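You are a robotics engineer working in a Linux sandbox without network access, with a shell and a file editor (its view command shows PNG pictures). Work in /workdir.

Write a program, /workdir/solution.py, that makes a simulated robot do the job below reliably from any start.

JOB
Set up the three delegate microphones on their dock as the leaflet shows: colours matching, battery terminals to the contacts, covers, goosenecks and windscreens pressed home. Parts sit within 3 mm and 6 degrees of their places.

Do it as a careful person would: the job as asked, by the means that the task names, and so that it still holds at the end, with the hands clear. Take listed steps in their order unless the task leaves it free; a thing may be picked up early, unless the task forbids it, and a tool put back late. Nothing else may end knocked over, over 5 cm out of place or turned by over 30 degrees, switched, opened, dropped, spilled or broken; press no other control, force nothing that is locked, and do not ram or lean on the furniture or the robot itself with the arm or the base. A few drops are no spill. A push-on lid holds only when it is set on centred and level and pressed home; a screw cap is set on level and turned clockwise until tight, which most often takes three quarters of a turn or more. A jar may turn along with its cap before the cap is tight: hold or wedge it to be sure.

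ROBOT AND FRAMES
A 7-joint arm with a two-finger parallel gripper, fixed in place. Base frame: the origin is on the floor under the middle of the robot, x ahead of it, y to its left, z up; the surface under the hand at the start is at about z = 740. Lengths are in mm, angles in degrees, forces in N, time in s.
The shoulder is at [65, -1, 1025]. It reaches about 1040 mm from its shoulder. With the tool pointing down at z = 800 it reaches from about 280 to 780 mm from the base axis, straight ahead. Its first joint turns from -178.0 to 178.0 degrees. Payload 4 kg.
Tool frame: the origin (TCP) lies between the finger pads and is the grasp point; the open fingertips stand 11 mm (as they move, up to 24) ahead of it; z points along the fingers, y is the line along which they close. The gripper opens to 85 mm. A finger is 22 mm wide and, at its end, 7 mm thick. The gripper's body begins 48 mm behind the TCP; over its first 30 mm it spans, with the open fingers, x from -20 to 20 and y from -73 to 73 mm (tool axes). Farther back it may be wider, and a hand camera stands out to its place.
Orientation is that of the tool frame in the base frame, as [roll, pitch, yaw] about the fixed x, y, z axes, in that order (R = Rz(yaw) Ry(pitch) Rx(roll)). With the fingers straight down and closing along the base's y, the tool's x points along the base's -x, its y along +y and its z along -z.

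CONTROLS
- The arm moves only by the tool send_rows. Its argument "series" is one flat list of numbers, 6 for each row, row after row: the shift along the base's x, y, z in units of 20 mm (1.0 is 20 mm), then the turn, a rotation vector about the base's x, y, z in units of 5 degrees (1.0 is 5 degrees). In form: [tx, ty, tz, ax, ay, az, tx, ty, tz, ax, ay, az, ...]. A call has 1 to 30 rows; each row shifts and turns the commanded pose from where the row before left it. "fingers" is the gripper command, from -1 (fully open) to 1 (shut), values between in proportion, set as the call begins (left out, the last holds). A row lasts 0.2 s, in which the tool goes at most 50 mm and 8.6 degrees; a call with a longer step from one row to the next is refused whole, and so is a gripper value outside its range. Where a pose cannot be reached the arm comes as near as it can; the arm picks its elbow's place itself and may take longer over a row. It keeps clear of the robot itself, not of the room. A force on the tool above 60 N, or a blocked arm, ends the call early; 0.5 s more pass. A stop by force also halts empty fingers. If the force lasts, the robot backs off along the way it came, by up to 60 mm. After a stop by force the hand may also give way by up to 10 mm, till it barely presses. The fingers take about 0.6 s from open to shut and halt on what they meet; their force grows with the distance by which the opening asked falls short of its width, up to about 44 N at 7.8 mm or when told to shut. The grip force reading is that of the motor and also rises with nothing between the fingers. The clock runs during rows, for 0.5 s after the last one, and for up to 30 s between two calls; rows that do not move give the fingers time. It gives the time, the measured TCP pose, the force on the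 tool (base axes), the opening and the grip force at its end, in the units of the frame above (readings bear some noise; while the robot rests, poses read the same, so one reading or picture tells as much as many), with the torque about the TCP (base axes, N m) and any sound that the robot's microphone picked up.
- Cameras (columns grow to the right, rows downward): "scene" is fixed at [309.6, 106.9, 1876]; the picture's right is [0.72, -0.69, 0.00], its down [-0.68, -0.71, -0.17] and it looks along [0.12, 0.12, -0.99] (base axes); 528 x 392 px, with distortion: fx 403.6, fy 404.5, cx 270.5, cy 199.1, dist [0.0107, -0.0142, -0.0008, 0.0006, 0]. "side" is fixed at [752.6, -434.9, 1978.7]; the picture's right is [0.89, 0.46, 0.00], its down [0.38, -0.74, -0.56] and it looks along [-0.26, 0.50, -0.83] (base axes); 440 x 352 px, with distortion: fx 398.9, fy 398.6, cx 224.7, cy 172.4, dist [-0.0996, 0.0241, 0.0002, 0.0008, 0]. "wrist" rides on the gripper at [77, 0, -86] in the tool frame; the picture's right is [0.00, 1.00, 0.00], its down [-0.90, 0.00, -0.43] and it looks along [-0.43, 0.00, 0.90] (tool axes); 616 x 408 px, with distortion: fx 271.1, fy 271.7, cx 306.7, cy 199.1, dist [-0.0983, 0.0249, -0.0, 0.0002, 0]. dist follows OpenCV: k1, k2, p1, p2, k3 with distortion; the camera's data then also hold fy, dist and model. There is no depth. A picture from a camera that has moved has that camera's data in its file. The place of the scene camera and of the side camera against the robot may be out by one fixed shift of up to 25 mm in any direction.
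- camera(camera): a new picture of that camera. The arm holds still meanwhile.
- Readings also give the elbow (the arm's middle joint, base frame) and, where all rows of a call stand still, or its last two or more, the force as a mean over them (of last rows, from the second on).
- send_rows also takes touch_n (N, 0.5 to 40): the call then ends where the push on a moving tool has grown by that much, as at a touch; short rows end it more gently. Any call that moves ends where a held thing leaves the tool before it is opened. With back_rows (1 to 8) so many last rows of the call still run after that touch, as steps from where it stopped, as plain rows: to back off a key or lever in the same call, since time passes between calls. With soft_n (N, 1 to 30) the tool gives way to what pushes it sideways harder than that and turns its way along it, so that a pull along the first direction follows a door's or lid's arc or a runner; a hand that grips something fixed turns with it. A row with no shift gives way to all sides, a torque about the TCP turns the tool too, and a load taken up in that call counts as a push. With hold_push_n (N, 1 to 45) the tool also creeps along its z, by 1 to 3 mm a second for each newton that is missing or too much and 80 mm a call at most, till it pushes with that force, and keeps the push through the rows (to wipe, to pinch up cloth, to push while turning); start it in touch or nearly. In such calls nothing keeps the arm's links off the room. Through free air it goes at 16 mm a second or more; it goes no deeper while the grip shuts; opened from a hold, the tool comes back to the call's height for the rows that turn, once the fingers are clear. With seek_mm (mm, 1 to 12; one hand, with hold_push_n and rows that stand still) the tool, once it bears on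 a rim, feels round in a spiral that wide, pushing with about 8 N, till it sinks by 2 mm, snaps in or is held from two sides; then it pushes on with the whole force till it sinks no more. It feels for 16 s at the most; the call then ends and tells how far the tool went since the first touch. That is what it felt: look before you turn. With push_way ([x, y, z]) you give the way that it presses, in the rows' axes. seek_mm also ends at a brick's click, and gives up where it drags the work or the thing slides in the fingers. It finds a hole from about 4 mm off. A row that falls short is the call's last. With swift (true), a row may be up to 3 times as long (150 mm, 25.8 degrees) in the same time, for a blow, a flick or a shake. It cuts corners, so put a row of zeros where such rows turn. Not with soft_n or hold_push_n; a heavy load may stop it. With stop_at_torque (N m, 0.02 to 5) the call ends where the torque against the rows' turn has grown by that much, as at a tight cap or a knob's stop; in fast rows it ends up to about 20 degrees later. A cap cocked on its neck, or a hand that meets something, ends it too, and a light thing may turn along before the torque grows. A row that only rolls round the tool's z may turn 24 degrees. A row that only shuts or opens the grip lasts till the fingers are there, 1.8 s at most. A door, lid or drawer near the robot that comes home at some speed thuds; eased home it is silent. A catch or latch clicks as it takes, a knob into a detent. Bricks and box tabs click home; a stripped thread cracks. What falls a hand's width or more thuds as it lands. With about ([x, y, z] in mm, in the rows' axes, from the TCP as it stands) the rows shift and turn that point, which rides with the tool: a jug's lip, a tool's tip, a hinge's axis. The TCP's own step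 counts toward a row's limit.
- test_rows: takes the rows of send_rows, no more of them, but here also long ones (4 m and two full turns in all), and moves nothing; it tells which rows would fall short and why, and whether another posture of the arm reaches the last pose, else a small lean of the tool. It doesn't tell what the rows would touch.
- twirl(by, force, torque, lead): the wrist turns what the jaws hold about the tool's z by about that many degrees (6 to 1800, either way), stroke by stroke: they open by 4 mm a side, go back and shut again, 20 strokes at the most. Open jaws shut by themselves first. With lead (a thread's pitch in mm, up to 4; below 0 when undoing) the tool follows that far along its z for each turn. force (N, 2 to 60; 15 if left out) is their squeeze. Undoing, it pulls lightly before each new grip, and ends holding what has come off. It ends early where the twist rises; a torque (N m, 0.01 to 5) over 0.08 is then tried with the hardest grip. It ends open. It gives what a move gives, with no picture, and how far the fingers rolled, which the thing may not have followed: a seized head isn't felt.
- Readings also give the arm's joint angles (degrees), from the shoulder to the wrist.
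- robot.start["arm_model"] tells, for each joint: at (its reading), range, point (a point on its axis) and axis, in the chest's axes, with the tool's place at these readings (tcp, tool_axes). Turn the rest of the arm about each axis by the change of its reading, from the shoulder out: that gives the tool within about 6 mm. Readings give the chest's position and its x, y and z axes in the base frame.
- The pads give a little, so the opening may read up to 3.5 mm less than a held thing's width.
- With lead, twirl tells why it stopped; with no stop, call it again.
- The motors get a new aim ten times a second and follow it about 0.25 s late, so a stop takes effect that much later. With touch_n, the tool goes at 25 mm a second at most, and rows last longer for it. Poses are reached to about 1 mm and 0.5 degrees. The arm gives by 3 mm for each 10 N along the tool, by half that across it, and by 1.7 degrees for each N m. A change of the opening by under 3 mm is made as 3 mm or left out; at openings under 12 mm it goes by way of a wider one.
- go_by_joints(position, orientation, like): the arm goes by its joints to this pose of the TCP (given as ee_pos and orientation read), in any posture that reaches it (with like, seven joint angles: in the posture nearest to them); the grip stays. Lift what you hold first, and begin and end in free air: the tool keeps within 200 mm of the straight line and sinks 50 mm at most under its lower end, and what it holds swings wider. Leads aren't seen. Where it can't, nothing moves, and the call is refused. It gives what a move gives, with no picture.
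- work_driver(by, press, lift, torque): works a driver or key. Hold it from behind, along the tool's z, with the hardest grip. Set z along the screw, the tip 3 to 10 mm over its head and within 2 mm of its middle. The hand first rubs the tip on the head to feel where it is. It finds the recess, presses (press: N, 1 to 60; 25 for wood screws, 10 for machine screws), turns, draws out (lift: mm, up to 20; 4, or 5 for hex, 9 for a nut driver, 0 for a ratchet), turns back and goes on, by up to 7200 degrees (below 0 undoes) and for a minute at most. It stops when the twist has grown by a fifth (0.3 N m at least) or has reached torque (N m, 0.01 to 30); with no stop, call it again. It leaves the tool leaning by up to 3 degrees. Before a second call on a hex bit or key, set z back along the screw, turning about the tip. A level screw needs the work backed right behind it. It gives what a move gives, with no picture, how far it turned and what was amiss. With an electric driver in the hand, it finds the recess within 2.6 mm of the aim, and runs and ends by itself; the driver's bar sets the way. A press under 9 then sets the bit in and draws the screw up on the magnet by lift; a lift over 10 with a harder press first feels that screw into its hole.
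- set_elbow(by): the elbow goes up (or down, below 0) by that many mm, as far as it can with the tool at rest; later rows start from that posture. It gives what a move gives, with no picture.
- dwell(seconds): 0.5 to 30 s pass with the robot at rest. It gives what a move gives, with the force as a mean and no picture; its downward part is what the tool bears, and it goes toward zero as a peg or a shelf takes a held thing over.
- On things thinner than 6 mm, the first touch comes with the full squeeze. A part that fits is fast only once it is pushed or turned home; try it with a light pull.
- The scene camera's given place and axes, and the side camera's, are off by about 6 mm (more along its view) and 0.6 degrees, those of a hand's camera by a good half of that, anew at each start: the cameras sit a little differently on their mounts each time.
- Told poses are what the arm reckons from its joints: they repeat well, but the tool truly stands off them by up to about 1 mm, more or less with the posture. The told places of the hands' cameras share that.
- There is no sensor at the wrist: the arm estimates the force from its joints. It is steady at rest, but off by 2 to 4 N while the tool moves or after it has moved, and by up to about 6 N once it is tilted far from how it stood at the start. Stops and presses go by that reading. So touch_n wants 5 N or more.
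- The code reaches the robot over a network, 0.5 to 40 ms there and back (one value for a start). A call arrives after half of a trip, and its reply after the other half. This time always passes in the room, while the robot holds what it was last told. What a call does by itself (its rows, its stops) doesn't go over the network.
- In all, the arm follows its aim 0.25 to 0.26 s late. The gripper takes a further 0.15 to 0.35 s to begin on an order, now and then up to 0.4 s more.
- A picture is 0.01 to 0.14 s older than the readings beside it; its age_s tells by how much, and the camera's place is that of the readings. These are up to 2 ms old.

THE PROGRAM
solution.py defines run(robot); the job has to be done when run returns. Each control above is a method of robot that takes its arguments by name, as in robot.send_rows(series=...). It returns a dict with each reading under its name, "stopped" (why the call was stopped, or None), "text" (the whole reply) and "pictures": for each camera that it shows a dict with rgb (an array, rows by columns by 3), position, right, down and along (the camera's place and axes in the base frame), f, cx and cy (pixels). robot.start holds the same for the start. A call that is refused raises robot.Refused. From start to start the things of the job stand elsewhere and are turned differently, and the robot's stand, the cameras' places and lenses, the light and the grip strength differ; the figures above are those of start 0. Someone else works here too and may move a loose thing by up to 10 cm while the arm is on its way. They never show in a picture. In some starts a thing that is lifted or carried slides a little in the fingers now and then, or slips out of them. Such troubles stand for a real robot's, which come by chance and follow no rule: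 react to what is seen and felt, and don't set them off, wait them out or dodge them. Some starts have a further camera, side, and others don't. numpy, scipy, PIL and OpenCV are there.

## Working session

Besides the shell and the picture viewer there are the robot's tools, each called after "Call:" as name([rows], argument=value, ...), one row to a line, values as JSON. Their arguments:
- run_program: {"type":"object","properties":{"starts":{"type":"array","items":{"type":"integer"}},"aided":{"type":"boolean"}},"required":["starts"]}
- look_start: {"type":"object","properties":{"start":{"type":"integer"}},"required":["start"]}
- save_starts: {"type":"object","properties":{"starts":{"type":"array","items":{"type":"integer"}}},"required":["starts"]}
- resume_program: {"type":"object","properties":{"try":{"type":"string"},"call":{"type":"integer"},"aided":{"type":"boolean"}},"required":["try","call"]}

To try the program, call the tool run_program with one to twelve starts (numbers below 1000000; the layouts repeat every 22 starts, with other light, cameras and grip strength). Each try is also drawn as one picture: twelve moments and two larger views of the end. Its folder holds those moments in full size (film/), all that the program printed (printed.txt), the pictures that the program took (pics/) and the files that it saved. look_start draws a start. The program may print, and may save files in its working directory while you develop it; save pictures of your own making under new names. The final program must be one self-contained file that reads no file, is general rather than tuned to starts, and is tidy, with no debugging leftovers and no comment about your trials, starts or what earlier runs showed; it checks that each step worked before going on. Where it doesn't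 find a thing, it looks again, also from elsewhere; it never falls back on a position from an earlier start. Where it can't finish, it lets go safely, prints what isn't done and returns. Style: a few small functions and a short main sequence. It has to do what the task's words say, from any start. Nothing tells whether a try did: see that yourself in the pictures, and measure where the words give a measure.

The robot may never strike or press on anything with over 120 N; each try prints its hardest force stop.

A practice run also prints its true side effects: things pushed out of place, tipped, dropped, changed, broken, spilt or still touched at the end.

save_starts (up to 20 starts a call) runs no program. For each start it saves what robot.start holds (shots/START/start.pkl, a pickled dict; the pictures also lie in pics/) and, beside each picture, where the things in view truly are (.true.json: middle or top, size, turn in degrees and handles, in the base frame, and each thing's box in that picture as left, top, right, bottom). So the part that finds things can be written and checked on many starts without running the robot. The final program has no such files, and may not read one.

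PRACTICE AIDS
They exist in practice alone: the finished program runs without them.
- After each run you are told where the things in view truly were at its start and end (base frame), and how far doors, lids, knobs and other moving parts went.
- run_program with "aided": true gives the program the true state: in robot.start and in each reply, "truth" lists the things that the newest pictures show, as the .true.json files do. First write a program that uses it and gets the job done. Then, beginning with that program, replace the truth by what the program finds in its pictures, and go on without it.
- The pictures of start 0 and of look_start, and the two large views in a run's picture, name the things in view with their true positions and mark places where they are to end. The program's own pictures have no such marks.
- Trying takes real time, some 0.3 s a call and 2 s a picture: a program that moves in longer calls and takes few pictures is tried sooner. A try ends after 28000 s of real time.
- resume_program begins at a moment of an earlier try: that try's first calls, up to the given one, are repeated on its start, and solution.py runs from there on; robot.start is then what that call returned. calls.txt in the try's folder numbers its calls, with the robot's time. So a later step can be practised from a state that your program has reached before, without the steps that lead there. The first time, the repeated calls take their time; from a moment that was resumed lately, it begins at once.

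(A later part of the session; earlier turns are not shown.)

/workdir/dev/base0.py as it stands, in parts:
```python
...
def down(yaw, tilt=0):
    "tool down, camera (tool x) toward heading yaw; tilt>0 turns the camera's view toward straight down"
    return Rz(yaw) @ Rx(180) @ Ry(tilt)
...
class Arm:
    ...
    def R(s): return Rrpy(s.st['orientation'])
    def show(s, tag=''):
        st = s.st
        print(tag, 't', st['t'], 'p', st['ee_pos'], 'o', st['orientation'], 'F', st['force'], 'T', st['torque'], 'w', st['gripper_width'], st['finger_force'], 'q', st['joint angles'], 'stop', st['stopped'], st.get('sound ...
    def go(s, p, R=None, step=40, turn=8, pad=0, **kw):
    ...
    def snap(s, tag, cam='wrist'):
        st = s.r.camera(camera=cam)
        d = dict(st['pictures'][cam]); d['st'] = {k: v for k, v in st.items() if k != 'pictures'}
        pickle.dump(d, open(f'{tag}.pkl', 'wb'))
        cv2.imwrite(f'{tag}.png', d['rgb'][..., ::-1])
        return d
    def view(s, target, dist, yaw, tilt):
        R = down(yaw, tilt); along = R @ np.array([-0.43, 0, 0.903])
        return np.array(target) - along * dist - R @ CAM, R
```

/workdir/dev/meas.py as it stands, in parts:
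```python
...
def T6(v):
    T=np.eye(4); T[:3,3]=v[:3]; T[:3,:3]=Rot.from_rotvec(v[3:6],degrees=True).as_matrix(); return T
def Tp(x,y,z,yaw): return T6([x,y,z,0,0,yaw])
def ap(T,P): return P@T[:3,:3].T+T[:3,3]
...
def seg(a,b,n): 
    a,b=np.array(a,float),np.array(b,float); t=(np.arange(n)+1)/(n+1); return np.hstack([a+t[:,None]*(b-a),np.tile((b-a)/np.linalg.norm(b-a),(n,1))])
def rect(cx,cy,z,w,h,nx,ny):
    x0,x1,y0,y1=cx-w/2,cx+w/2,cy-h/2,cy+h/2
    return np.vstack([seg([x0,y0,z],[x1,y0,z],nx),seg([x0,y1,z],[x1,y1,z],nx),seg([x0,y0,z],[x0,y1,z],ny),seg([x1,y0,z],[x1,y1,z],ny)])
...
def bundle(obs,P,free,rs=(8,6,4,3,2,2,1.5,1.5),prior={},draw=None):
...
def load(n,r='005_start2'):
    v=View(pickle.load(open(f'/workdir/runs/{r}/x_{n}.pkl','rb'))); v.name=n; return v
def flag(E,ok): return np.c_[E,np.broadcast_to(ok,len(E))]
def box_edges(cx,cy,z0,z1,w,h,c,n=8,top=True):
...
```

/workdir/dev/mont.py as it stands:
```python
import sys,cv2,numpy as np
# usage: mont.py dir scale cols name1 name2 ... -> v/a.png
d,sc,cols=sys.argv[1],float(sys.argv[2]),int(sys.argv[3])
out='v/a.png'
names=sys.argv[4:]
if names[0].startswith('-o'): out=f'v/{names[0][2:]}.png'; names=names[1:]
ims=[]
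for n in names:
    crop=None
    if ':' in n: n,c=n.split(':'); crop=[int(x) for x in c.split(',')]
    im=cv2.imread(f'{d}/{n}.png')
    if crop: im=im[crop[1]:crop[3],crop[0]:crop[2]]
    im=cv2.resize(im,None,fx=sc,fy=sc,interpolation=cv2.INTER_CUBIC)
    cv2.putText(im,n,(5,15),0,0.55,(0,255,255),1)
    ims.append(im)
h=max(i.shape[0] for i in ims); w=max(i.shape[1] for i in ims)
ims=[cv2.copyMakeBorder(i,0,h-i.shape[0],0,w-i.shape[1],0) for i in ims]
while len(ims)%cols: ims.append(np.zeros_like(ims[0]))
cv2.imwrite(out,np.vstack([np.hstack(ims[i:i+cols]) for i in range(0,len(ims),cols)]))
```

View /workdir/v/a.png

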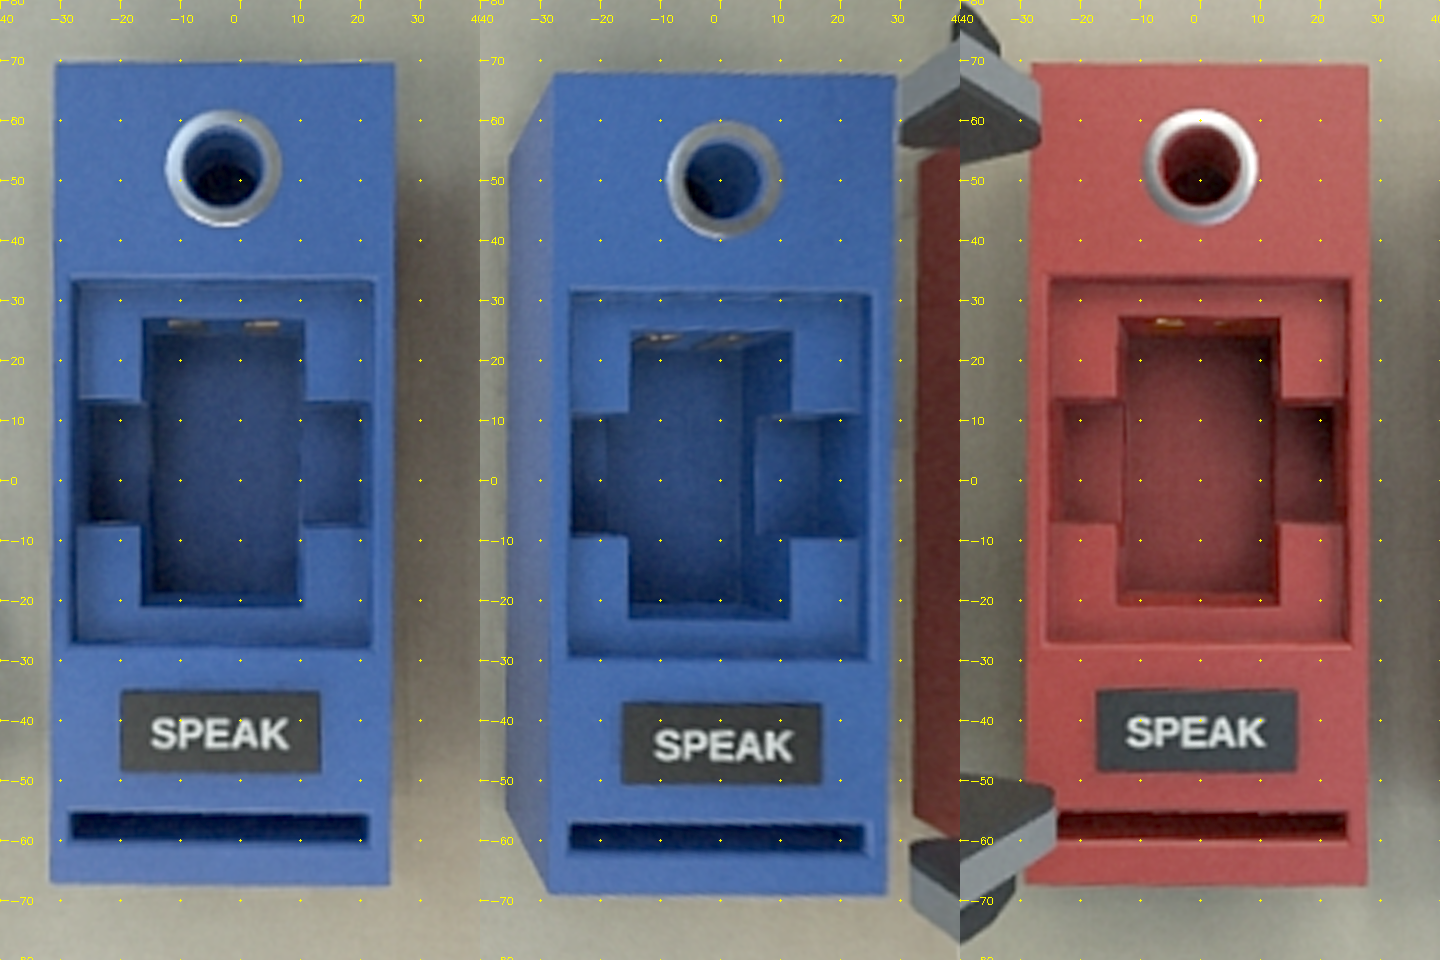

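```bash
cd /workdir; cat > dev/m2.py <<'E'
import sys; sys.path.insert(0,'dev')
from meas import *
import rect as RC
H=T6([4.05,.11,-3.53,-.05,-.59,.08])
def fixd(n):
    v=load(n); T=v.told@H; d=dict(v.d); d['position']=T[:3,3]; d['right'],d['down'],d['along']=T[:3,:3].T; return d
# vertical sections
def vs(n,c,yaw,w,h,s): return RC.rect(fixd(n),c,yaw,w,h,s,ax=[0,0,1])
a=[vs('rack4',[536.5,-215,840],-90,50,190,6),vs('rack1',[536.5,-283,840],0,50,190,6),vs('rack3',[536.5,-215,840],-90,50,190,6)]
b=np.vstack([vs('rack3',[472,-214,780],-90,100,63.4,6),vs('foam2',[291,109,753],139,100,63.4,6),RC.rect(fixd('bat0'),[368,221,757.5],136,100,63.4,6)])
cv2.imwrite('v/a.png',np.hstack(a+[b]))
cv2.imwrite('v/b.png',np.hstack([RC.rect(fixd('cover0'),[370,480,743.5],-24,80,80,6),RC.rect(fixd('cover0'),[370,480,754],-24,80,80,6),RC.rect(fixd('foam0'),[291,109,753],139,80,80,6)]))
E
python3 dev/m2.py
```

```text
(no output)
```

View /workdir/v/a.png

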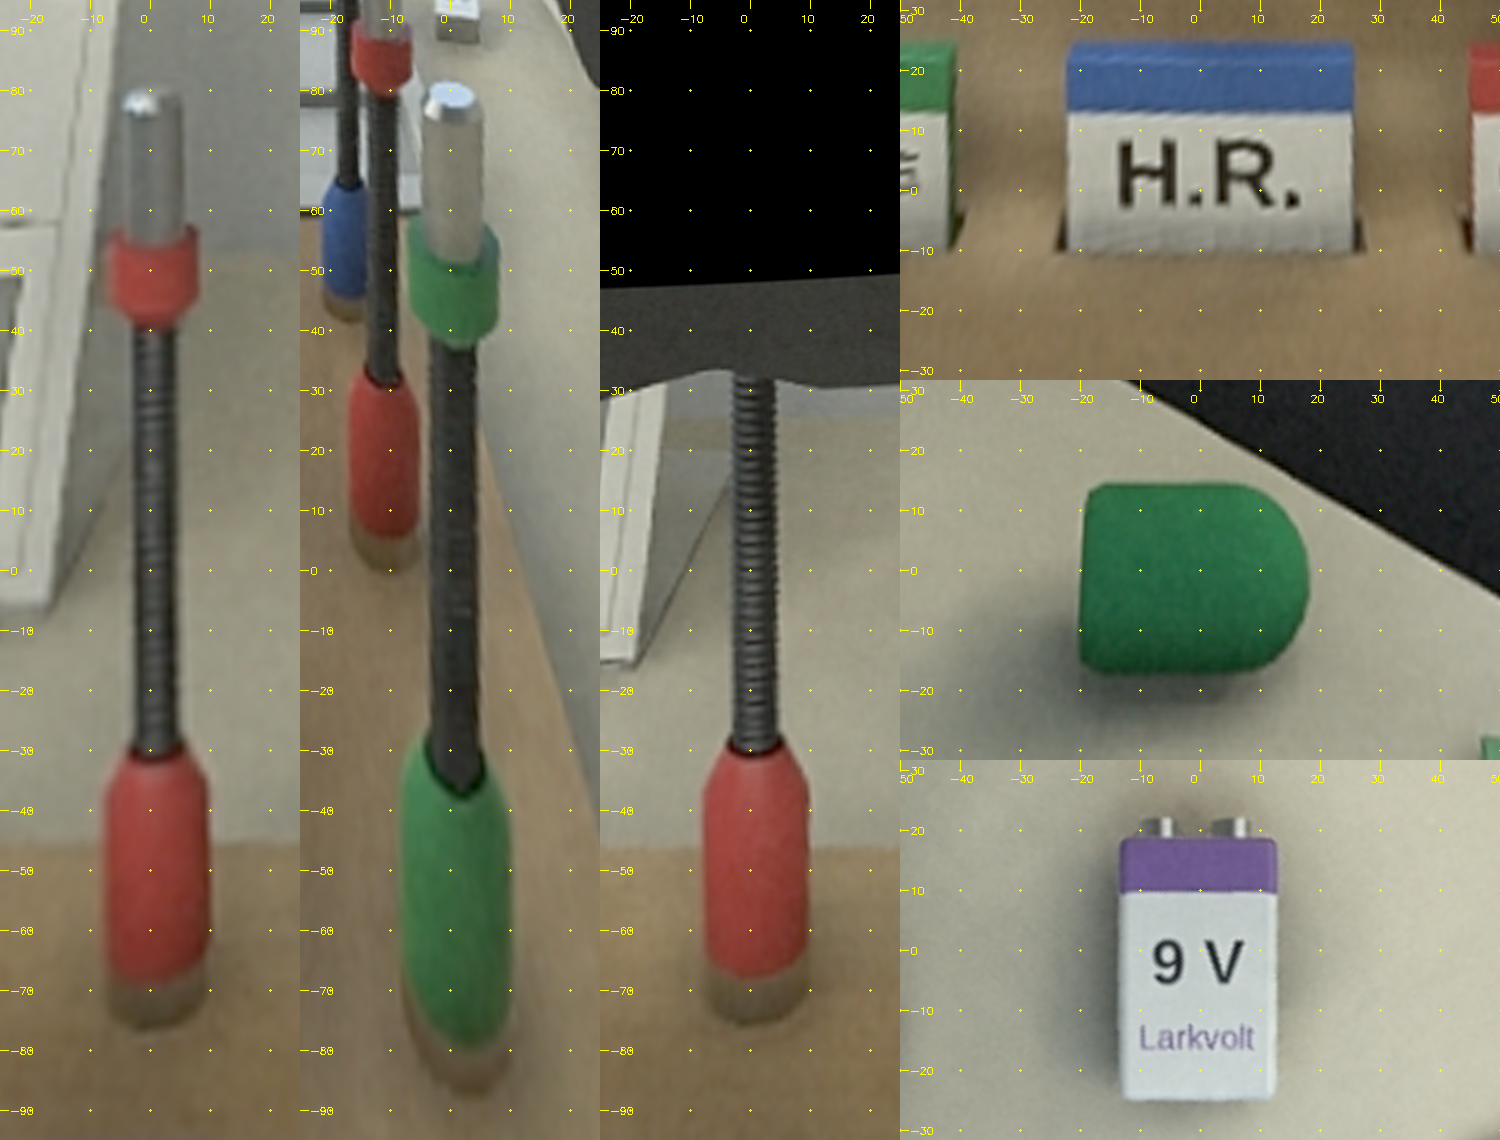

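View /workdir/v/b.png

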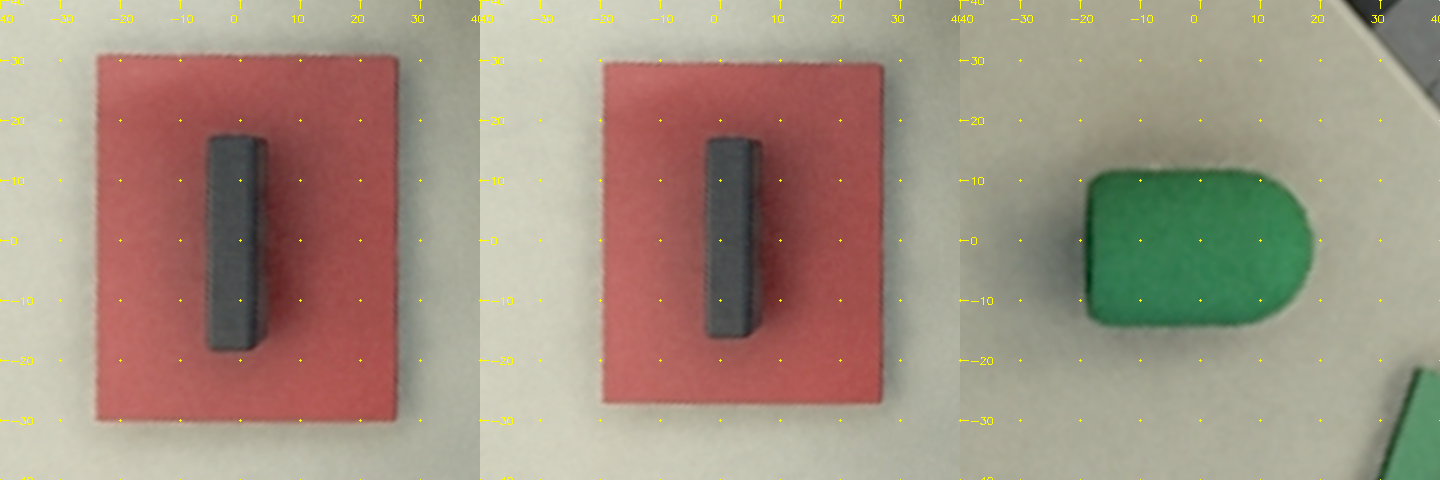

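```bash
cd /workdir; cat > dev/e3.py <<'E'
def run(robot):
    a = Arm(robot); a.show('start')
    a.go([400, 100, 950], down(90, 0))
    rng = np.random.default_rng(0)
    for k in range(4):
        p = np.array([450, 60, 860]) + rng.uniform(-40, 40, 3); R = down(rng.uniform(-40, 60), 0)
        for i in range(5):
            a.go(p, R)
            print(k, i, a.st['t'], np.round(a.p - p, 2), np.round(Rot.from_matrix(a.R @ R.T).as_rotvec(degrees=True), 2), a.st['force'])
        for i in range(2):
            a.st = robot.send_rows(series=[0] * 12)
            print('  zero', a.st['t'], np.round(a.p - p, 2), np.round(Rot.from_matrix(a.R @ R.T).as_rotvec(degrees=True), 2), a.st['force'])
        a.st = robot.dwell(seconds=1)
        print('  dwell', a.st['t'], np.round(a.p - p, 2), np.round(Rot.from_matrix(a.R @ R.T).as_rotvec(degrees=True), 2), a.st['force'])
        for i in range(3):
            a.st = robot.send_rows(series=[0.015, 0, 0, 0, 0, 0])
            print('  +.3x', a.st['t'], np.round(a.p - p, 2), np.round(Rot.from_matrix(a.R @ R.T).as_rotvec(degrees=True), 2), a.st['force'])
    a.go([505, 51, 830], down(0, 0))
    for f in (-1, -.8, -.6, -.4, -.2, 0, .2, .4, .6, .7, .8, .9, 1, .8, .4, 0):
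        a.st = robot.send_rows(series=[0] * 6, fingers=f); print(f, a.st['t'], a.st['gripper_width'], a.st['finger_force']); a.snap(f'x_f{a.st["gripper_width"]:.0f}')
    print(a.st['text'])
    for f in (1, .8, .4, 0, -.5, -1):
        a.st = robot.send_rows(series=[0] * 6, fingers=f)
        a.go([505, 3.5, 800], down(90, 0)); a.go([505, 3.5, 755], touch_n=5); a.show(f'touch {f}')
        a.st = robot.dwell(seconds=.5); a.show('   '); 
        if f == 1: print(a.st['text'])
        a.go([505, 3.5, 800])
    print(robot.test_rows(series=[20, 0, 0, 0, 0, 0, 0, 0, 3, 0, 0, 0]))
E
cat dev/base0.py dev/e3.py > solution.py
```

```text
(no output)
```

Call:
run_program(starts=[2])

```text
start 2: the program ran to its end; ended at 102 s after 109 calls; force stops 0; side effects: none; picture: runs/006_start2/film.png
truly, at the start (base frame, mm): charging dock middle [505.0, 51.0, 751.0], turned -90.0 degrees; delegate unit middle [539.0, 264.0, 758.0], turned 89.0 degrees; block battery middle [639.0, 95.0, 749.0], turned -16.0 degrees; name plate middle [473.0, -282.0, 778.0], turned -90.0 degrees; delegate unit middle [475.0, 487.0, 758.0], turned 22.0 degrees; block battery middle [377.0, -226.0, 749.0], turned 173.0 degrees; name plate middle [474.0, -146.0, 778.0], turned -90.0 degrees; delegate unit middle [542.0, 351.0, 758.0], turned -91.0 degrees; block battery middle [368.0, 221.0, 749.0], turned 136.0 degrees; name plate middle [473.0, -214.0, 778.0], turned -90.0 degrees; battery cover middle [370.0, 480.0, 747.0], turned -24.0 degrees; gooseneck middle [536.0, -215.0, 837.0], turned 0.0 degrees; foam windscreen middle [640.0, -393.0, 753.0], turned -61.0 degrees; battery cover middle [280.0, 189.0, 747.0], turned 30.0 degrees; gooseneck middle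 [536.0, -283.0, 837.0], turned 0.0 degrees; foam windscreen middle [291.0, 109.0, 753.0], turned 139.0 degrees
truly, at the end (base frame, mm): charging dock middle [505.0, 51.0, 751.0], turned -90.0 degrees; delegate unit middle [539.0, 264.0, 758.0], turned 89.0 degrees; block battery middle [639.0, 95.0, 749.0], turned -16.0 degrees; name plate middle [473.0, -282.0, 778.0], turned -90.0 degrees; delegate unit middle [475.0, 487.0, 758.0], turned 22.0 degrees; block battery middle [377.0, -226.0, 749.0], turned 173.0 degrees; name plate middle [474.0, -146.0, 778.0], turned -90.0 degrees; delegate unit middle [542.0, 351.0, 758.0], turned -91.0 degrees; block battery middle [368.0, 221.0, 749.0], turned 136.0 degrees; name plate middle [473.0, -214.0, 778.0], turned -90.0 degrees; battery cover middle [370.0, 480.0, 747.0], turned -24.0 degrees; gooseneck middle [536.0, -215.0, 837.0], turned 0.0 degrees; foam windscreen middle [640.0, -393.0, 753.0], turned -61.0 degrees; battery cover middle [280.0, 189.0, 747.0], turned 30.0 degrees; gooseneck middle [536.0, -283.0, 837.0], turned 0.0 degrees; foam windscreen middle [291.0, 109.0, 753.0], turned 139.0 degrees
[505.2, 3.4, 787.7] o [180.0, -0.3, 89.8] F [-0.4, 0.8, 1.7] T [-0.19, -0.05, 0.12] w 8.1 0.1 q [-15.5, 41.5, -23.4, 105.2, 24.6, 38.3, 67.6] stop None None
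touch 0.4 t 83.5 p [505.0, 3.9, 787.2] o [-179.9, 0.1, 89.9] F [-0.8, 1.3, 1.3] T [-0.21, -0.08, 0.19] w 26.0 0.0 q [-15.0, 41.5, -23.2, 105.1, 24.9, 38.5, 67.2] stop stopped in row 1: the force on the tool changed by as much as was asked; the commanded pose now lies on the row's line, as far along as the tool got None
    t 84.5 p [505.3, 3.8, 787.2] o [-179.9, 0.1, 89.9] F [-0.6, 1.1, 0.4] T [-0.17, -0.09, 0.21] w 26.0 0.0 q [-15.0, 41.5, -23.1, 105.1, 24.9, 38.5, 67.1] stop None None
touch 0 t 88.6 p [504.8, 3.8, 785.5] o [179.9, -0.1, 90.2] F [-1.5, 1.4, 1.8] T [-0.28, -0.23, 0.06] w 42.9 0.3 q [-15.2, 41.6, -23.2, 105.5, 25.1, 37.8, 67.4] stop stopped in row 1: the force on the tool changed by as much as was asked; the commanded pose now lies on the row's line, as far along as the tool got None
    t 89.7 p [505.0, 3.7, 785.5] o [179.9, -0.2, 90.2] F [-1.2, 1.3, 1.6] T [-0.27, -0.21, 0.07] w 42.9 0.1 q [-15.3, 41.7, -23.2, 105.5, 25.1, 37.8, 67.5] stop None None
touch -0.5 t 94.2 p [505.0, 3.4, 781.1] o [179.9, -0.2, 89.7] F [-0.1, 0.9, 1.3] T [-0.14, -0.1, 0.23] w 64.0 0.1 q [-15.0, 42.1, -22.9, 105.6, 25.2, 37.3, 66.9] stop stopped in row 2: the force on the tool changed by as much as was asked; the commanded pose now lies on the row's line, as far along as the tool got None
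    t 95.2 p [505.0, 3.1, 781.1] o [179.9, -0.2, 89.7] F [-0.3, 0.7, 1.2] T [-0.13, -0.11, 0.21] w 64.0 0.0 q [-15.1, 42.1, -22.9, 105.5, 25.2, 37.3, 66.9] stop None None
touch -1 t 100.0 p [504.5, 3.2, 774.4] o [-179.9, 0.2, 90.2] F [-1.6, 1.2, 3.2] T [-0.25, -0.25, 0.14] w 84.8 0.2 q [-14.4, 42.9, -22.3, 105.6, 26.0, 36.7, 66.5] stop stopped in row 2: the force on the tool changed by as much as was asked; the commanded pose now lies on the row's line, as far along as the tool got None
    t 101.0 p [504.9, 3.2, 774.4] o [-179.9, 0.3, 90.2] F [-1.0, 1.1, 2.5] T [-0.26, -0.21, 0.14] w 84.8 0.7 q [-14.4, 42.9, -22.3, 105.6, 26.0, 36.8, 66.5] stop None None
{'stopped': None, 'text': 'would fall short: row 1, 2 (row 1: joint 4 at its end (1 is at the shoulder); short by 114.0 mm and 0.0 degrees; no clear posture reaches the last pose from here)', 'would fall short': 'row 1, 2 (row 1: joint 4 at its end (1 is at the shoulder); short by 114.0 mm and 0.0 degrees; no clear posture reaches the last pose from here)', 'pictures': {}}
```

```bash
cd /workdir; cat runs/006_start2/printed.txt | cut -c1-420 | head -75
```

```text
start t 0.0 p [514.6, 176.8, 1015.4] o [180.0, 0.1, -180.0] F [0.0, 0.0, 0.0] T [0.0, 0.0, 0.0] w 85.3 0.0 q [-2.5, 31.1, -40.1, 77.7, 19.9, 78.1, 142.4] stop None None
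0 0 6.9 [ 1.14  0.82 -0.38] [-0.2  -0.1   0.15] [-1.0, 1.7, 1.7]
0 1 7.7 [ 0.44 -0.38  0.22] [-0.02  0.14 -0.15] [0.0, 0.9, 1.9]
0 2 8.5 [-0.66  0.32  0.22] [-0.08  0.06 -0.05] [-1.1, 1.1, 1.4]
0 3 9.2 [ 0.04 -0.18  0.42] [-0.08  0.06 -0.05] [-0.6, 2.0, 0.8]
0 4 9.9 [-0.16  0.02  0.12] [ 0.38 -0.17  0.45] [-0.1, 1.1, 0.4]
  zero 10.9 [-0.16  0.02  0.02] [ 0.38 -0.17  0.45] [0.0, 1.1, 0.2]
  zero 11.8 [-0.16  0.02  0.02] [ 0.38 -0.17  0.45] [-0.1, 1.2, 0.4]
  dwell 13.4 [-0.16  0.02  0.02] [ 0.38 -0.17  0.45] [0.1, 1.3, 0.3]
  +.3x 14.1 [1.64 0.22 0.22] [ 0.38 -0.17  0.45] [0.3, 0.8, 0.8]
  +.3x 14.8 [1.44 0.22 0.02] [ 0.38 -0.17  0.45] [0.0, 0.7, 0.8]
  +.3x 15.6 [1.54 0.22 0.02] [ 0.38 -0.17  0.45] [-0.1, 0.7, 0.9]
1 0 17.9 [ 0.04 -0.52 -0.83] [-0.03 -0.14  0.05] [-1.6, -0.9, -0.1]
1 1 18.6 [0.04 1.38 0.87] [ 0.02 -0.22 -0.05] [-0.9, -0.4, -1.3]
1 2 19.4 [-0.46 -1.02 -0.93] [-0.03 -0.14 -0.05] [0.1, 0.9, -0.5]
1 3 20.1 [ 0.84  0.38 -0.13] [ 0.28  0.3  -0.15] [-0.9, 1.9, 0.0]
1 4 20.9 [ 0.14 -0.42 -0.33] [-0.41  0.09 -0.05] [-0.7, 0.4, 0.1]
  zero 21.8 [ 0.24 -0.22 -0.23] [-0.41  0.09 -0.15] [-0.6, 0.5, 0.0]
  zero 22.8 [ 0.14 -0.22 -0.33] [-0.41  0.09 -0.15] [-0.5, 0.2, 0.0]
  dwell 24.3 [ 0.24 -0.22 -0.23] [-0.41  0.09 -0.15] [-0.6, 0.3, 0.0]
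  +.3x 25.0 [ 0.24 -0.22 -0.23] [-0.41  0.09 -0.15] [-0.5, 0.2, 0.2]
  +.3x 25.8 [ 0.24 -0.22 -0.23] [-0.41  0.09 -0.15] [-0.5, 0.3, 0.0]
  +.3x 26.5 [ 0.14 -0.22 -0.23] [-0.41  0.09 -0.15] [-0.5, 0.4, 0.0]
2 0 29.0 [ 0.21 -0.61  1.33] [-0.14 -0.01 -0.07] [-1.2, -0.1, -0.9]
2 1 29.8 [-0.99  0.29 -1.57] [ 0.23 -0.19  0.23] [0.2, -0.6, 0.2]
2 2 30.5 [1.01 0.19 0.83] [-0.14 -0.01  0.23] [-1.2, 0.9, -0.1]
2 3 31.3 [-0.29 -0.11  0.03] [-0.15  0.13 -0.27] [-0.9, 0.3, 0.5]
2 4 32.0 [0.01 0.39 0.03] [ 0.23 -0.19  0.23] [-1.3, 0.6, 0.4]
  zero 32.9 [0.11 0.39 0.13] [ 0.31 -0.26  0.23] [-1.2, 0.6, 0.6]
  zero 33.9 [0.11 0.49 0.03] [ 0.23 -0.19  0.23] [-1.2, 0.6, 0.4]
  dwell 35.4 [0.11 0.39 0.03] [ 0.23 -0.19  0.23] [-1.3, 0.6, 0.5]
  +.3x 36.1 [0.11 0.39 0.03] [ 0.23 -0.19  0.23] [-1.3, 0.6, 0.4]
  +.3x 36.9 [ 1.01 -0.01  0.33] [ 0.31 -0.26  0.23] [-0.7, 1.1, 0.4]
  +.3x 37.6 [0.91 0.09 0.23] [ 0.23 -0.19  0.23] [-0.7, 1.3, 0.2]
3 0 38.8 [ 0.31  0.11 -0.57] [ 0.04  0.09 -0.07] [-0.2, 2.1, 0.2]
3 1 39.5 [0.41 0.01 0.63] [-0.09  0.04 -0.27] [-0.3, 2.4, -0.4]
3 2 40.3 [-0.19 -0.09 -0.17] [-0.09  0.04  0.23] [1.2, 1.2, -0.4]
3 3 41.0 [-0.19 -0.09 -0.17] [-0.09  0.04  0.23] [0.8, 1.3, -0.8]
3 4 41.7 [-0.19 -0.19 -0.17] [ 0.33 -0.25 -0.27] [0.2, 1.2, -0.3]
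  zero 42.7 [-0.19 -0.09 -0.17] [ 0.33 -0.25 -0.27] [-0.1, 1.3, -0.2]
  zero 43.6 [-0.29 -0.19 -0.27] [ 0.33 -0.25 -0.27] [0.0, 1.4, -0.3]
  dwell 45.1 [-0.29 -0.19 -0.17] [ 0.33 -0.25 -0.27] [0.0, 1.3, -0.2]
  +.3x 45.9 [-0.29 -0.19 -0.17] [ 0.33 -0.25 -0.27] [0.1, 1.1, -0.2]
  +.3x 46.6 [ 0.31 -0.09 -0.17] [ 0.33 -0.25 -0.27] [0.1, 0.8, 1.0]
  +.3x 47.4 [ 0.31 -0.09  0.03] [ 0.33 -0.25 -0.27] [0.2, 1.0, 1.0]
-1 49.2 85.3 0.1
-0.8 50.5 77.2 0.1
-0.6 51.7 68.1 0.1
-0.4 52.9 60.1 0.1
-0.2 54.1 51.2 0.0
0 55.3 42.1 0.0
0.2 56.5 34.1 0.0
0.4 57.7 25.2 0.1
0.6 58.9 17.2 0.2
0.7 59.9 13.3 0.0
0.8 60.9 8.3 0.1
0.9 62.3 3.9 0.0
1 63.3 0.0 31.5
0.8 64.5 8.1 0.0
0.4 65.7 26.0 0.1
0 66.9 42.9 0.0
t: 66.9
ee_pos: [505.6, 51.8, 830.0]
orientation: [179.9, 0.3, 0.2]
force: [-1.2, -0.4, 0.3]
mean force: [-1.14, -0.38, 0.22]
torque: [-0.1, -0.26, 0.16]
gripper_width: 42.9
finger_force: 0.0
joint angles: [6.6, 34.5, 0.1, 103.1, 0.1, 42.7, -6.4]
elbow: [297.1, 22.0, 1371.9]
joints allow a turn about the tool's z of: [230.0, -240.0]
chest position: [-0.1, 0.1, 1024.9]
chest axes: [[1.0, 0.0, 0.0], [0.0, 1.0, 0.0], [0.0, 0.0, 1.0]]
touch 1 t 73.2 p [504.5, 3.6, 787.1] o [-179.9, -0.2, 89.8] F [-1.1, 1.7, 2.3] T [-0.34, -0.13, -0.01] w 0.0 31.5 q [-15.4, 41.5, -23.3, 105.3, 24.7, 38.3, 67.5] stop stopped in row 2: the force on the tool changed by as much as was asked; the commanded pose now lies on the row's line, as far along as the tool got None
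```

```bash
cd /workdir; cat > dev/m3.py <<'E'
import sys; sys.path.insert(0,'dev')
from meas import *
import rect as RC
hv=[4.05,.11,-3.53,-.05,-.59,.08]; H=T6(hv)
def fixd(n,r='005_start2'):
    v=load(n,r); T=v.told@H; d=dict(v.d); d['position']=T[:3,3]; d['right'],d['down'],d['along']=T[:3,:3].T; return d
def ray(d,u,v):
    K=np.array([[d['f'],0,d['cx']],[0,d['fy'],d['cy']],[0,0,1]]); x=cv2.undistortPoints(np.array([[[u,v]]],float),K,d['dist'])[0,0]
    r=x[0]*d['right']+x[1]*d['down']+d['along']; return d['position'],r/np.linalg.norm(r)
def tri(*obs):
    A=0;b=0
    for d,u,v in obs:
        c,r=ray(d,u,v); M=np.eye(3)-np.outer(r,r); A=A+M; b=b+M@c
    return np.linalg.solve(A,b)
l0,l1=fixd('leaf0','004_start2'),fixd('leaf1','004_start2'); r4=fixd('rack4'); r1=fixd('rack1')
print('BR',tri((l0,378/2.3,346/2.3),(l1,302/2.3,(1180-938)/2.3),(r4,413/1.3,(1315-1060)/1.3),(r1,(1026-801)/1.3,225/1.3)))
print('BL',tri((l0,1062/2.3,376/2.3),(l1,1141/2.3,(1230-938)/2.3),(r4,654/1.3,(1343-1060)/1.3)))
P={f'h{i}':hv[i] for i in range(6)}
P.update(x=507,y=-214,z=770,yaw=-90,w=208,h=118,z0=-30,py=-33,pw=48,pt=3,pz=30,pp=68,px=0,gy=30,gx=0,gp=68)
def rack(Q,c):
    T=Tp(Q['x'],Q['y'],Q['z'],Q['yaw']); c=ap(np.linalg.inv(T),c)
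    E=[box_edges(0,0,Q['z0'],0,Q['w'],Q['h'],c,20)]
    for k in(-1,0,1):
        E.append(flag(seg([Q['px']+k*Q['pp']-24,Q['py']+Q['pt']/2,Q['pz']],[Q['px']+k*Q['pp']+24,Q['py']+Q['pt']/2,Q['pz']],8),c[1]<Q['py']))
        E.append(flag(seg([Q['px']+k*Q['pp']-24,Q['py']-Q['pt']/2,Q['pz']],[Q['px']+k*Q['pp']+24,Q['py']-Q['pt']/2,Q['pz']],8),c[1]>Q['py']))
        for s in(-1,1):
            E.append(flag(seg([Q['px']+k*Q['pp']+s*Q['pw']/2,Q['py'],5],[Q['px']+k*Q['pp']+s*Q['pw']/2,Q['py'],Q['pz']],5),abs(c[1]-Q['py'])>50))
            g=np.array([Q['gx']+k*Q['gp'],Q['gy'],0]); d=(c-g)*[1,1,0]; L=np.linalg.norm(d); n=np.array([-d[1],d[0],0])/L*s
            E.append(flag(seg(g+n*Q['gr']+[0,0,50],g+n*Q['gr']+[0,0,100],8),L>60))
    return T,np.vstack(E)
P['gr']=3.75
V={n:load(n) for n in [f'rack{i}' for i in range(5)]}
obs=[(v,rack) for v in V.values()]; pr={}
for n in V:
    for i in range(6): P[f'{n}_{i}']=0; pr[f'{n}_{i}']=1 if i<3 else .3
Q=bundle(obs,P,[k for k in P if not(k[0]=='h' and len(k)==2)],rs=(6,5,4,4,3,3,2,2,1.5),prior=pr,draw=True)
print({k:round(float(v),2) for k,v in Q.items() if '_' not in k})
for n in V: print(n,np.round([Q[f'{n}_{i}'] for i in range(6)],2))
# unit well section
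cv2.imwrite('v/b.png',np.vstack([RC.rect(fixd('unit3'),[543-.4,351-14.3,758],-1.5,100,50,8,ax=[0,0,1]),RC.rect(fixd('unit4'),[543+27.3,350.3,758],-91.5,100,50,8,ax=[0,0,1]),RC.rect(fixd('rack4'),[505.6+75.5,50.7+95,752],-90,100,50,8,ax=[0,0,1])]))
E
python3 dev/m3.py;  python3 dev/mont.py runs/006_start2 1.2 2 x_f{85,60,26,8}
```

```text
BR [ 686.48847152 -165.58688028  746.46875155]
BL [714.01607441 257.00840481 743.71457062]
n 921 med 0.14116829093493083
{'h0': 4.05, 'h1': 0.11, 'h2': -3.53, 'h3': -0.05, 'h4': -0.59, 'h5': 0.08, 'x': 508.91, 'y': -215.46, 'z': 770.06, 'yaw': -90.43, 'w': 210.08, 'h': 119.85, 'z0': -30.05, 'py': -36.24, 'pw': 47.8, 'pt': -7.83, 'pz': 37.24, 'pp': 68.12, 'px': -0.02, 'gy': 27.93, 'gx': 0.03, 'gp': 68.07, 'gr': 3.83}
rack0 [ 0.02  0.33  0.12 -0.09  0.01  0.06]
rack1 [ 0.11  0.04 -0.11 -0.06  0.14  0.03]
rack2 [-0.05  0.12 -0.27 -0.08  0.11 -0.03]
rack3 [ 0.06 -0.08  0.43  0.1   0.11  0.17]
rack4 [ 0.05  0.16  0.08 -0.01  0.03  0.09]
```

View /workdir/v/a.png

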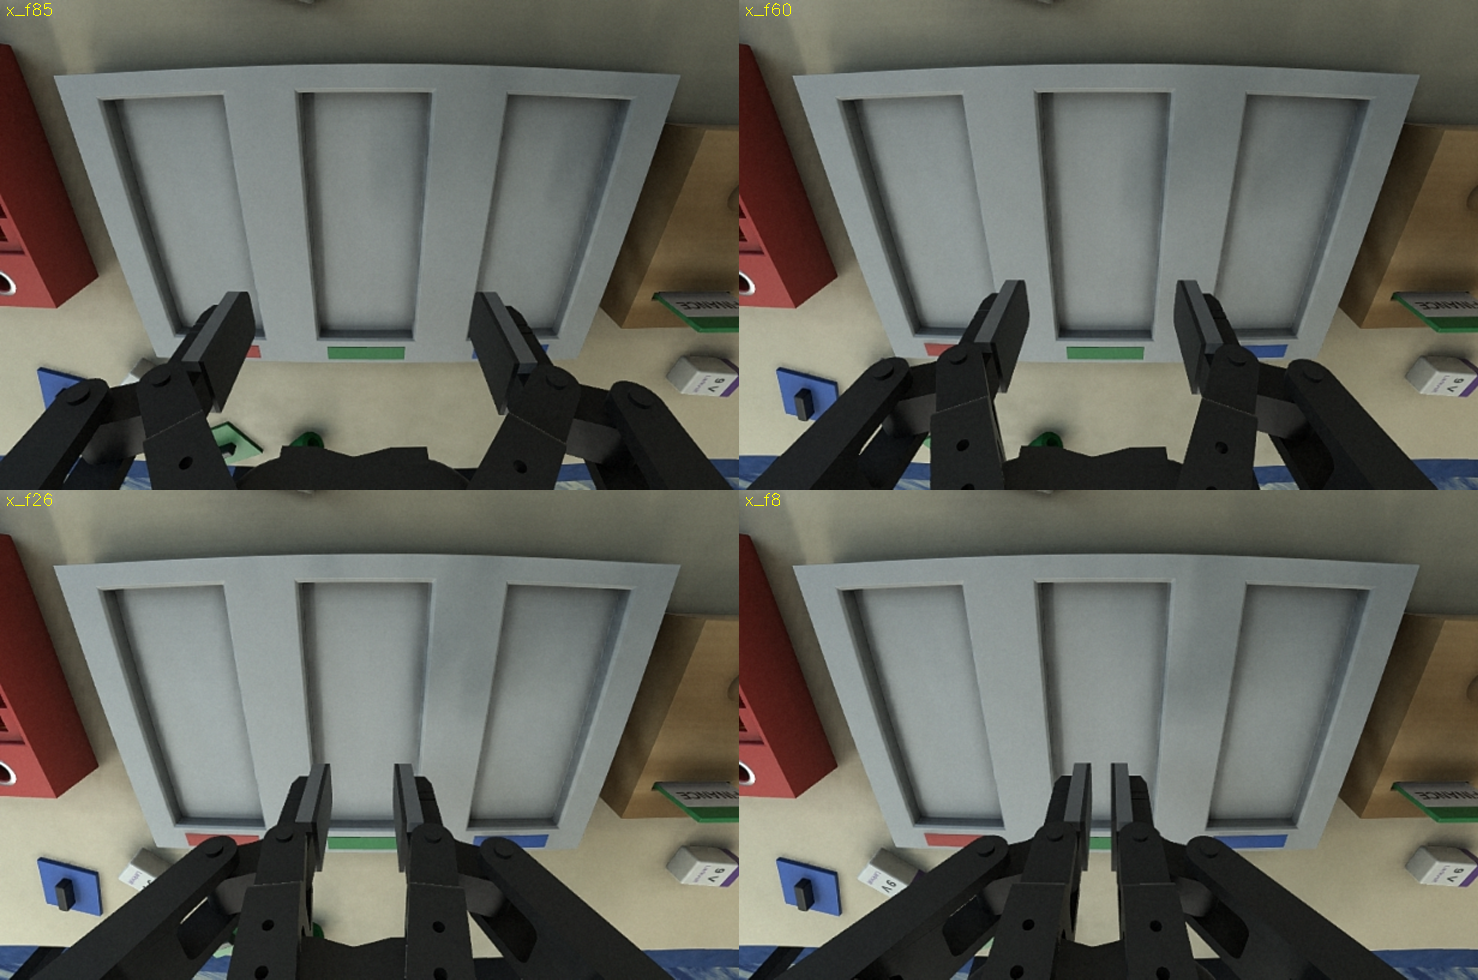

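View /workdir/v/b.png

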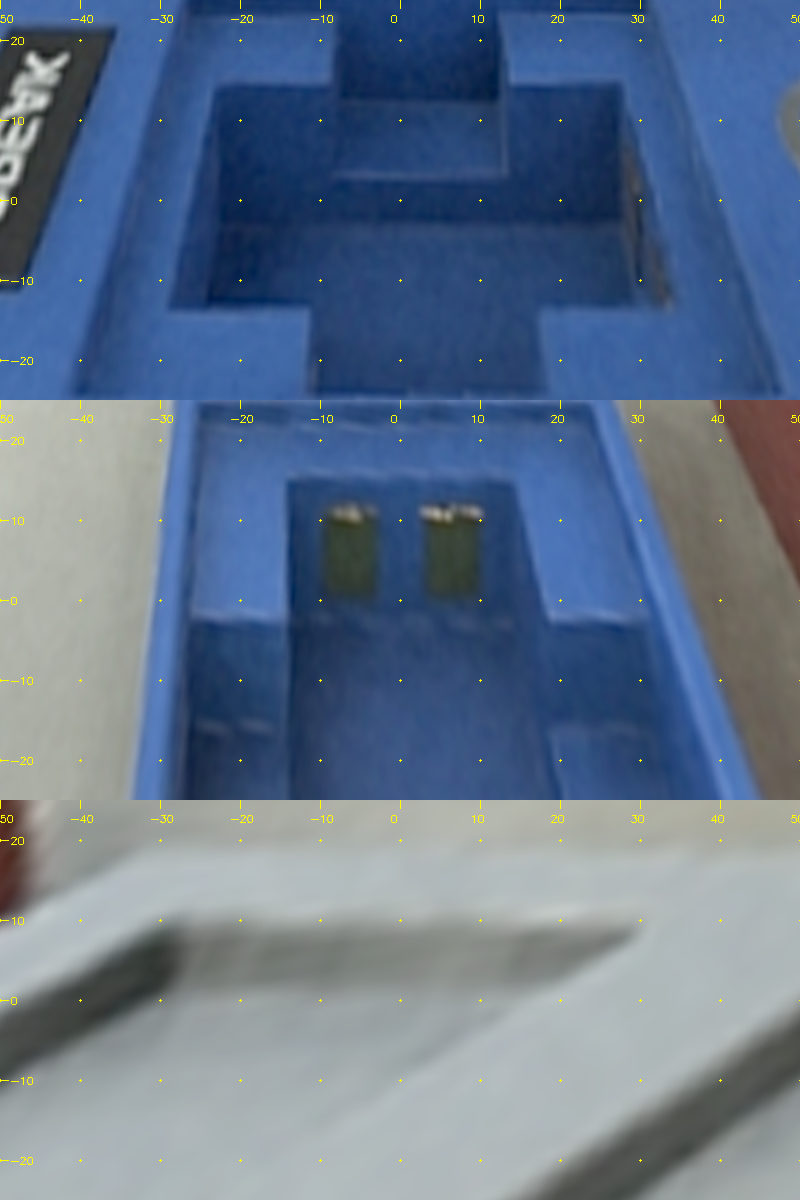

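```bash
cd /workdir; cat > dev/m4.py <<'E'
exec(open('dev/m3.py').read().split("P={f'h")[0])
BR=np.array([686.5,-165.6,745.]); BL=np.array([714,257,745.]); u=(BR-BL)/np.linalg.norm(BR-BL); n=np.array([-u[1],u[0],0])
for d,px,B in((r4,(388/1.3,(1524-1060)/1.3),BR),):
    c,r=ray(d,*px); t=(B-c)@u/(r@u); p=c+t*r; print(p,(p-B)@n,p[2]-B[2])
sc=pickle.load(open('runs/004_start2/x_scene.pkl','rb'))
P={f'h{i}':hv[i] for i in range(6)}
P.update(x=700.3,y=45.7,z=745,yaw=-93.7,lean=45,w=423,h=330)
ims=[]
for lean in (45,50,55,60):
    ax=n*np.cos(np.radians(lean))+[0,0,np.sin(np.radians(lean))]
    c=(BR+BL)/2+ax*170
    ims.append(np.vstack([RC.rect(d,c,-93.7,460,400,.8,50,ax=ax) for d in (r4,l0,sc)]))
cv2.imwrite('v/a.png',np.hstack(ims))
E
python3 dev/m4.py
```

```text
BR [ 686.48847152 -165.58688028  746.46875155]
BL [714.01607441 257.00840481 743.71457062]
[ 821.75306763 -174.40137094 1004.41530274] 135.53913248526453 259.4153027413371
```

View /workdir/v/a.png

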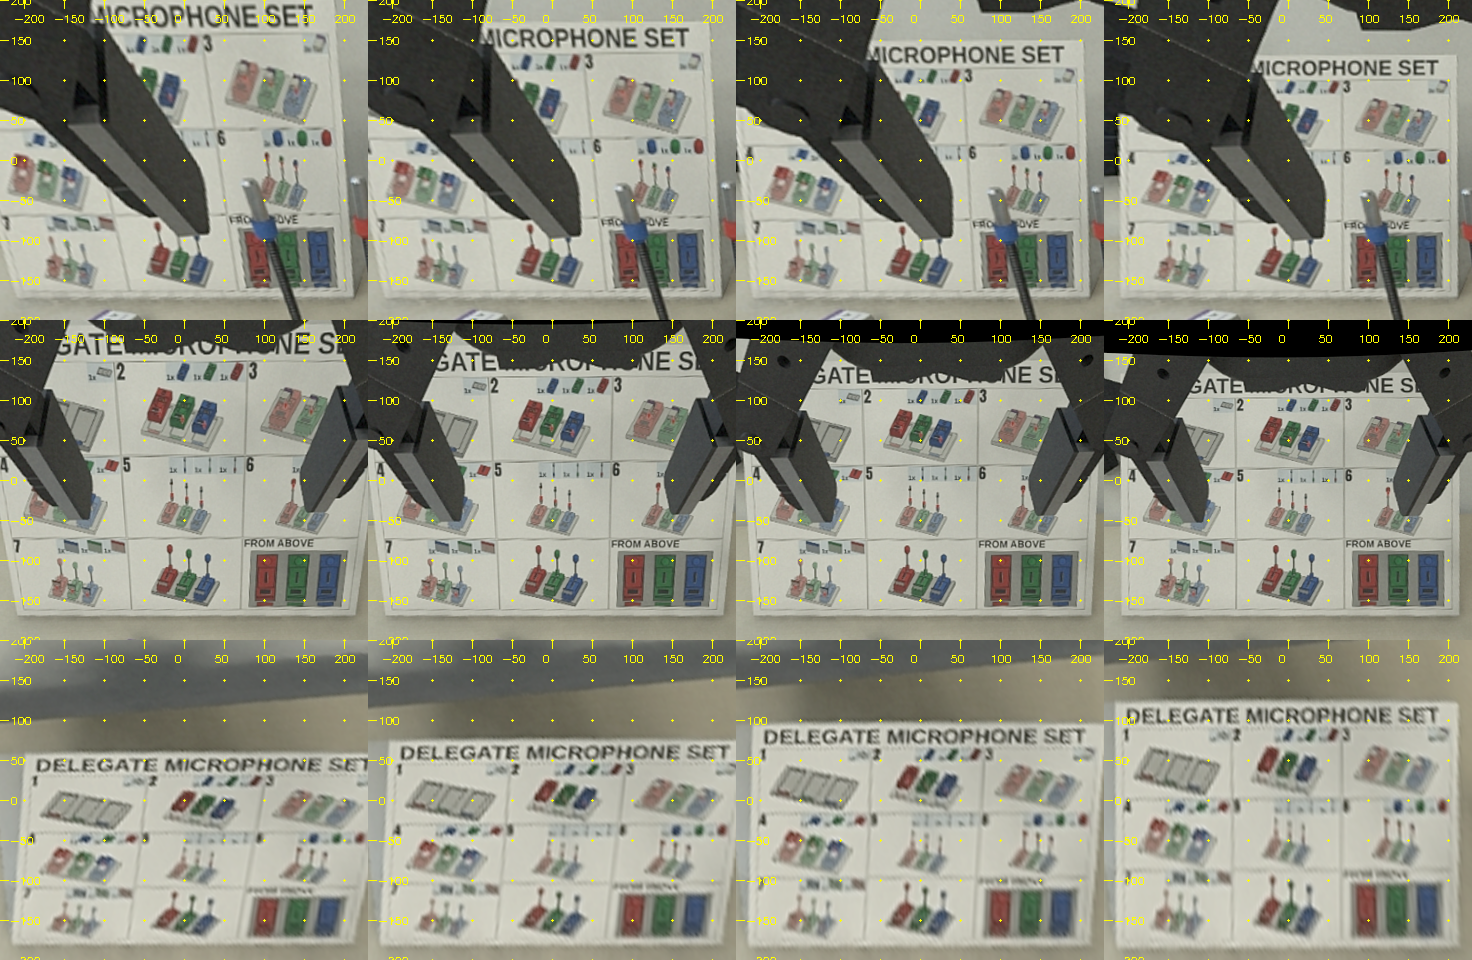

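```bash
cd /workdir; cat > dev/e4.py <<'E'
def run(robot):
    a = Arm(robot)
    tr = robot.start['truth']
    pickle.dump(tr, open('truth.pkl', 'wb'))
    things = tr['things'] if isinstance(tr, dict) and 'things' in tr else tr
    if isinstance(things, dict): things = [t for v in things.values() for t in (v['things'] if isinstance(v, dict) else v)]
    dock = [t for t in things if t['name'] == 'charging dock'][0]['centre']
    side = 1 if a.st['joint angles'][6] > 0 else -1
    def cyl(r, th, z): return np.array([60 + r * np.cos(np.radians(th)), r * np.sin(np.radians(th)), z])
    th0 = np.degrees(np.arctan2(a.p[1], a.p[0] - 60))
    a.go(cyl(460, th0, 1130), down(th0 + side * 120, 0))
    ths = np.linspace(-55, 85, 6)
    if th0 > 15: ths = ths[::-1]
    a.go(cyl(460, th0, 1130), down(th0 + side * 90, 15))
    for i, th in enumerate(ths):
        if abs(th - th0) > 35: a.go(cyl(460, (th + th0) / 2, 1130), down((th + th0) / 2 + side * 90, 15))
        a.go(cyl(460, th, 1130), down(th + side * 90, 15), pad=1); a.snap(f'x_s{i}'); th0 = th
    th = np.degrees(np.arctan2(dock[1], dock[0] - 60))
    a.go(cyl(460, (th + th0) / 2, 1100), down((th + th0) / 2 + side * 90, 15))
    for i, (tw, tilt) in enumerate([(110, 0), (0, 20), (-110, 0)]):
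        p, R = a.view([dock[0], dock[1], 763], 330, th + side * tw, tilt)
        a.go(p, R, pad=1); a.snap(f'x_c{i}'); a.show()
E
cat dev/base0.py dev/e4.py > solution.py
```

```text
(no output)
```

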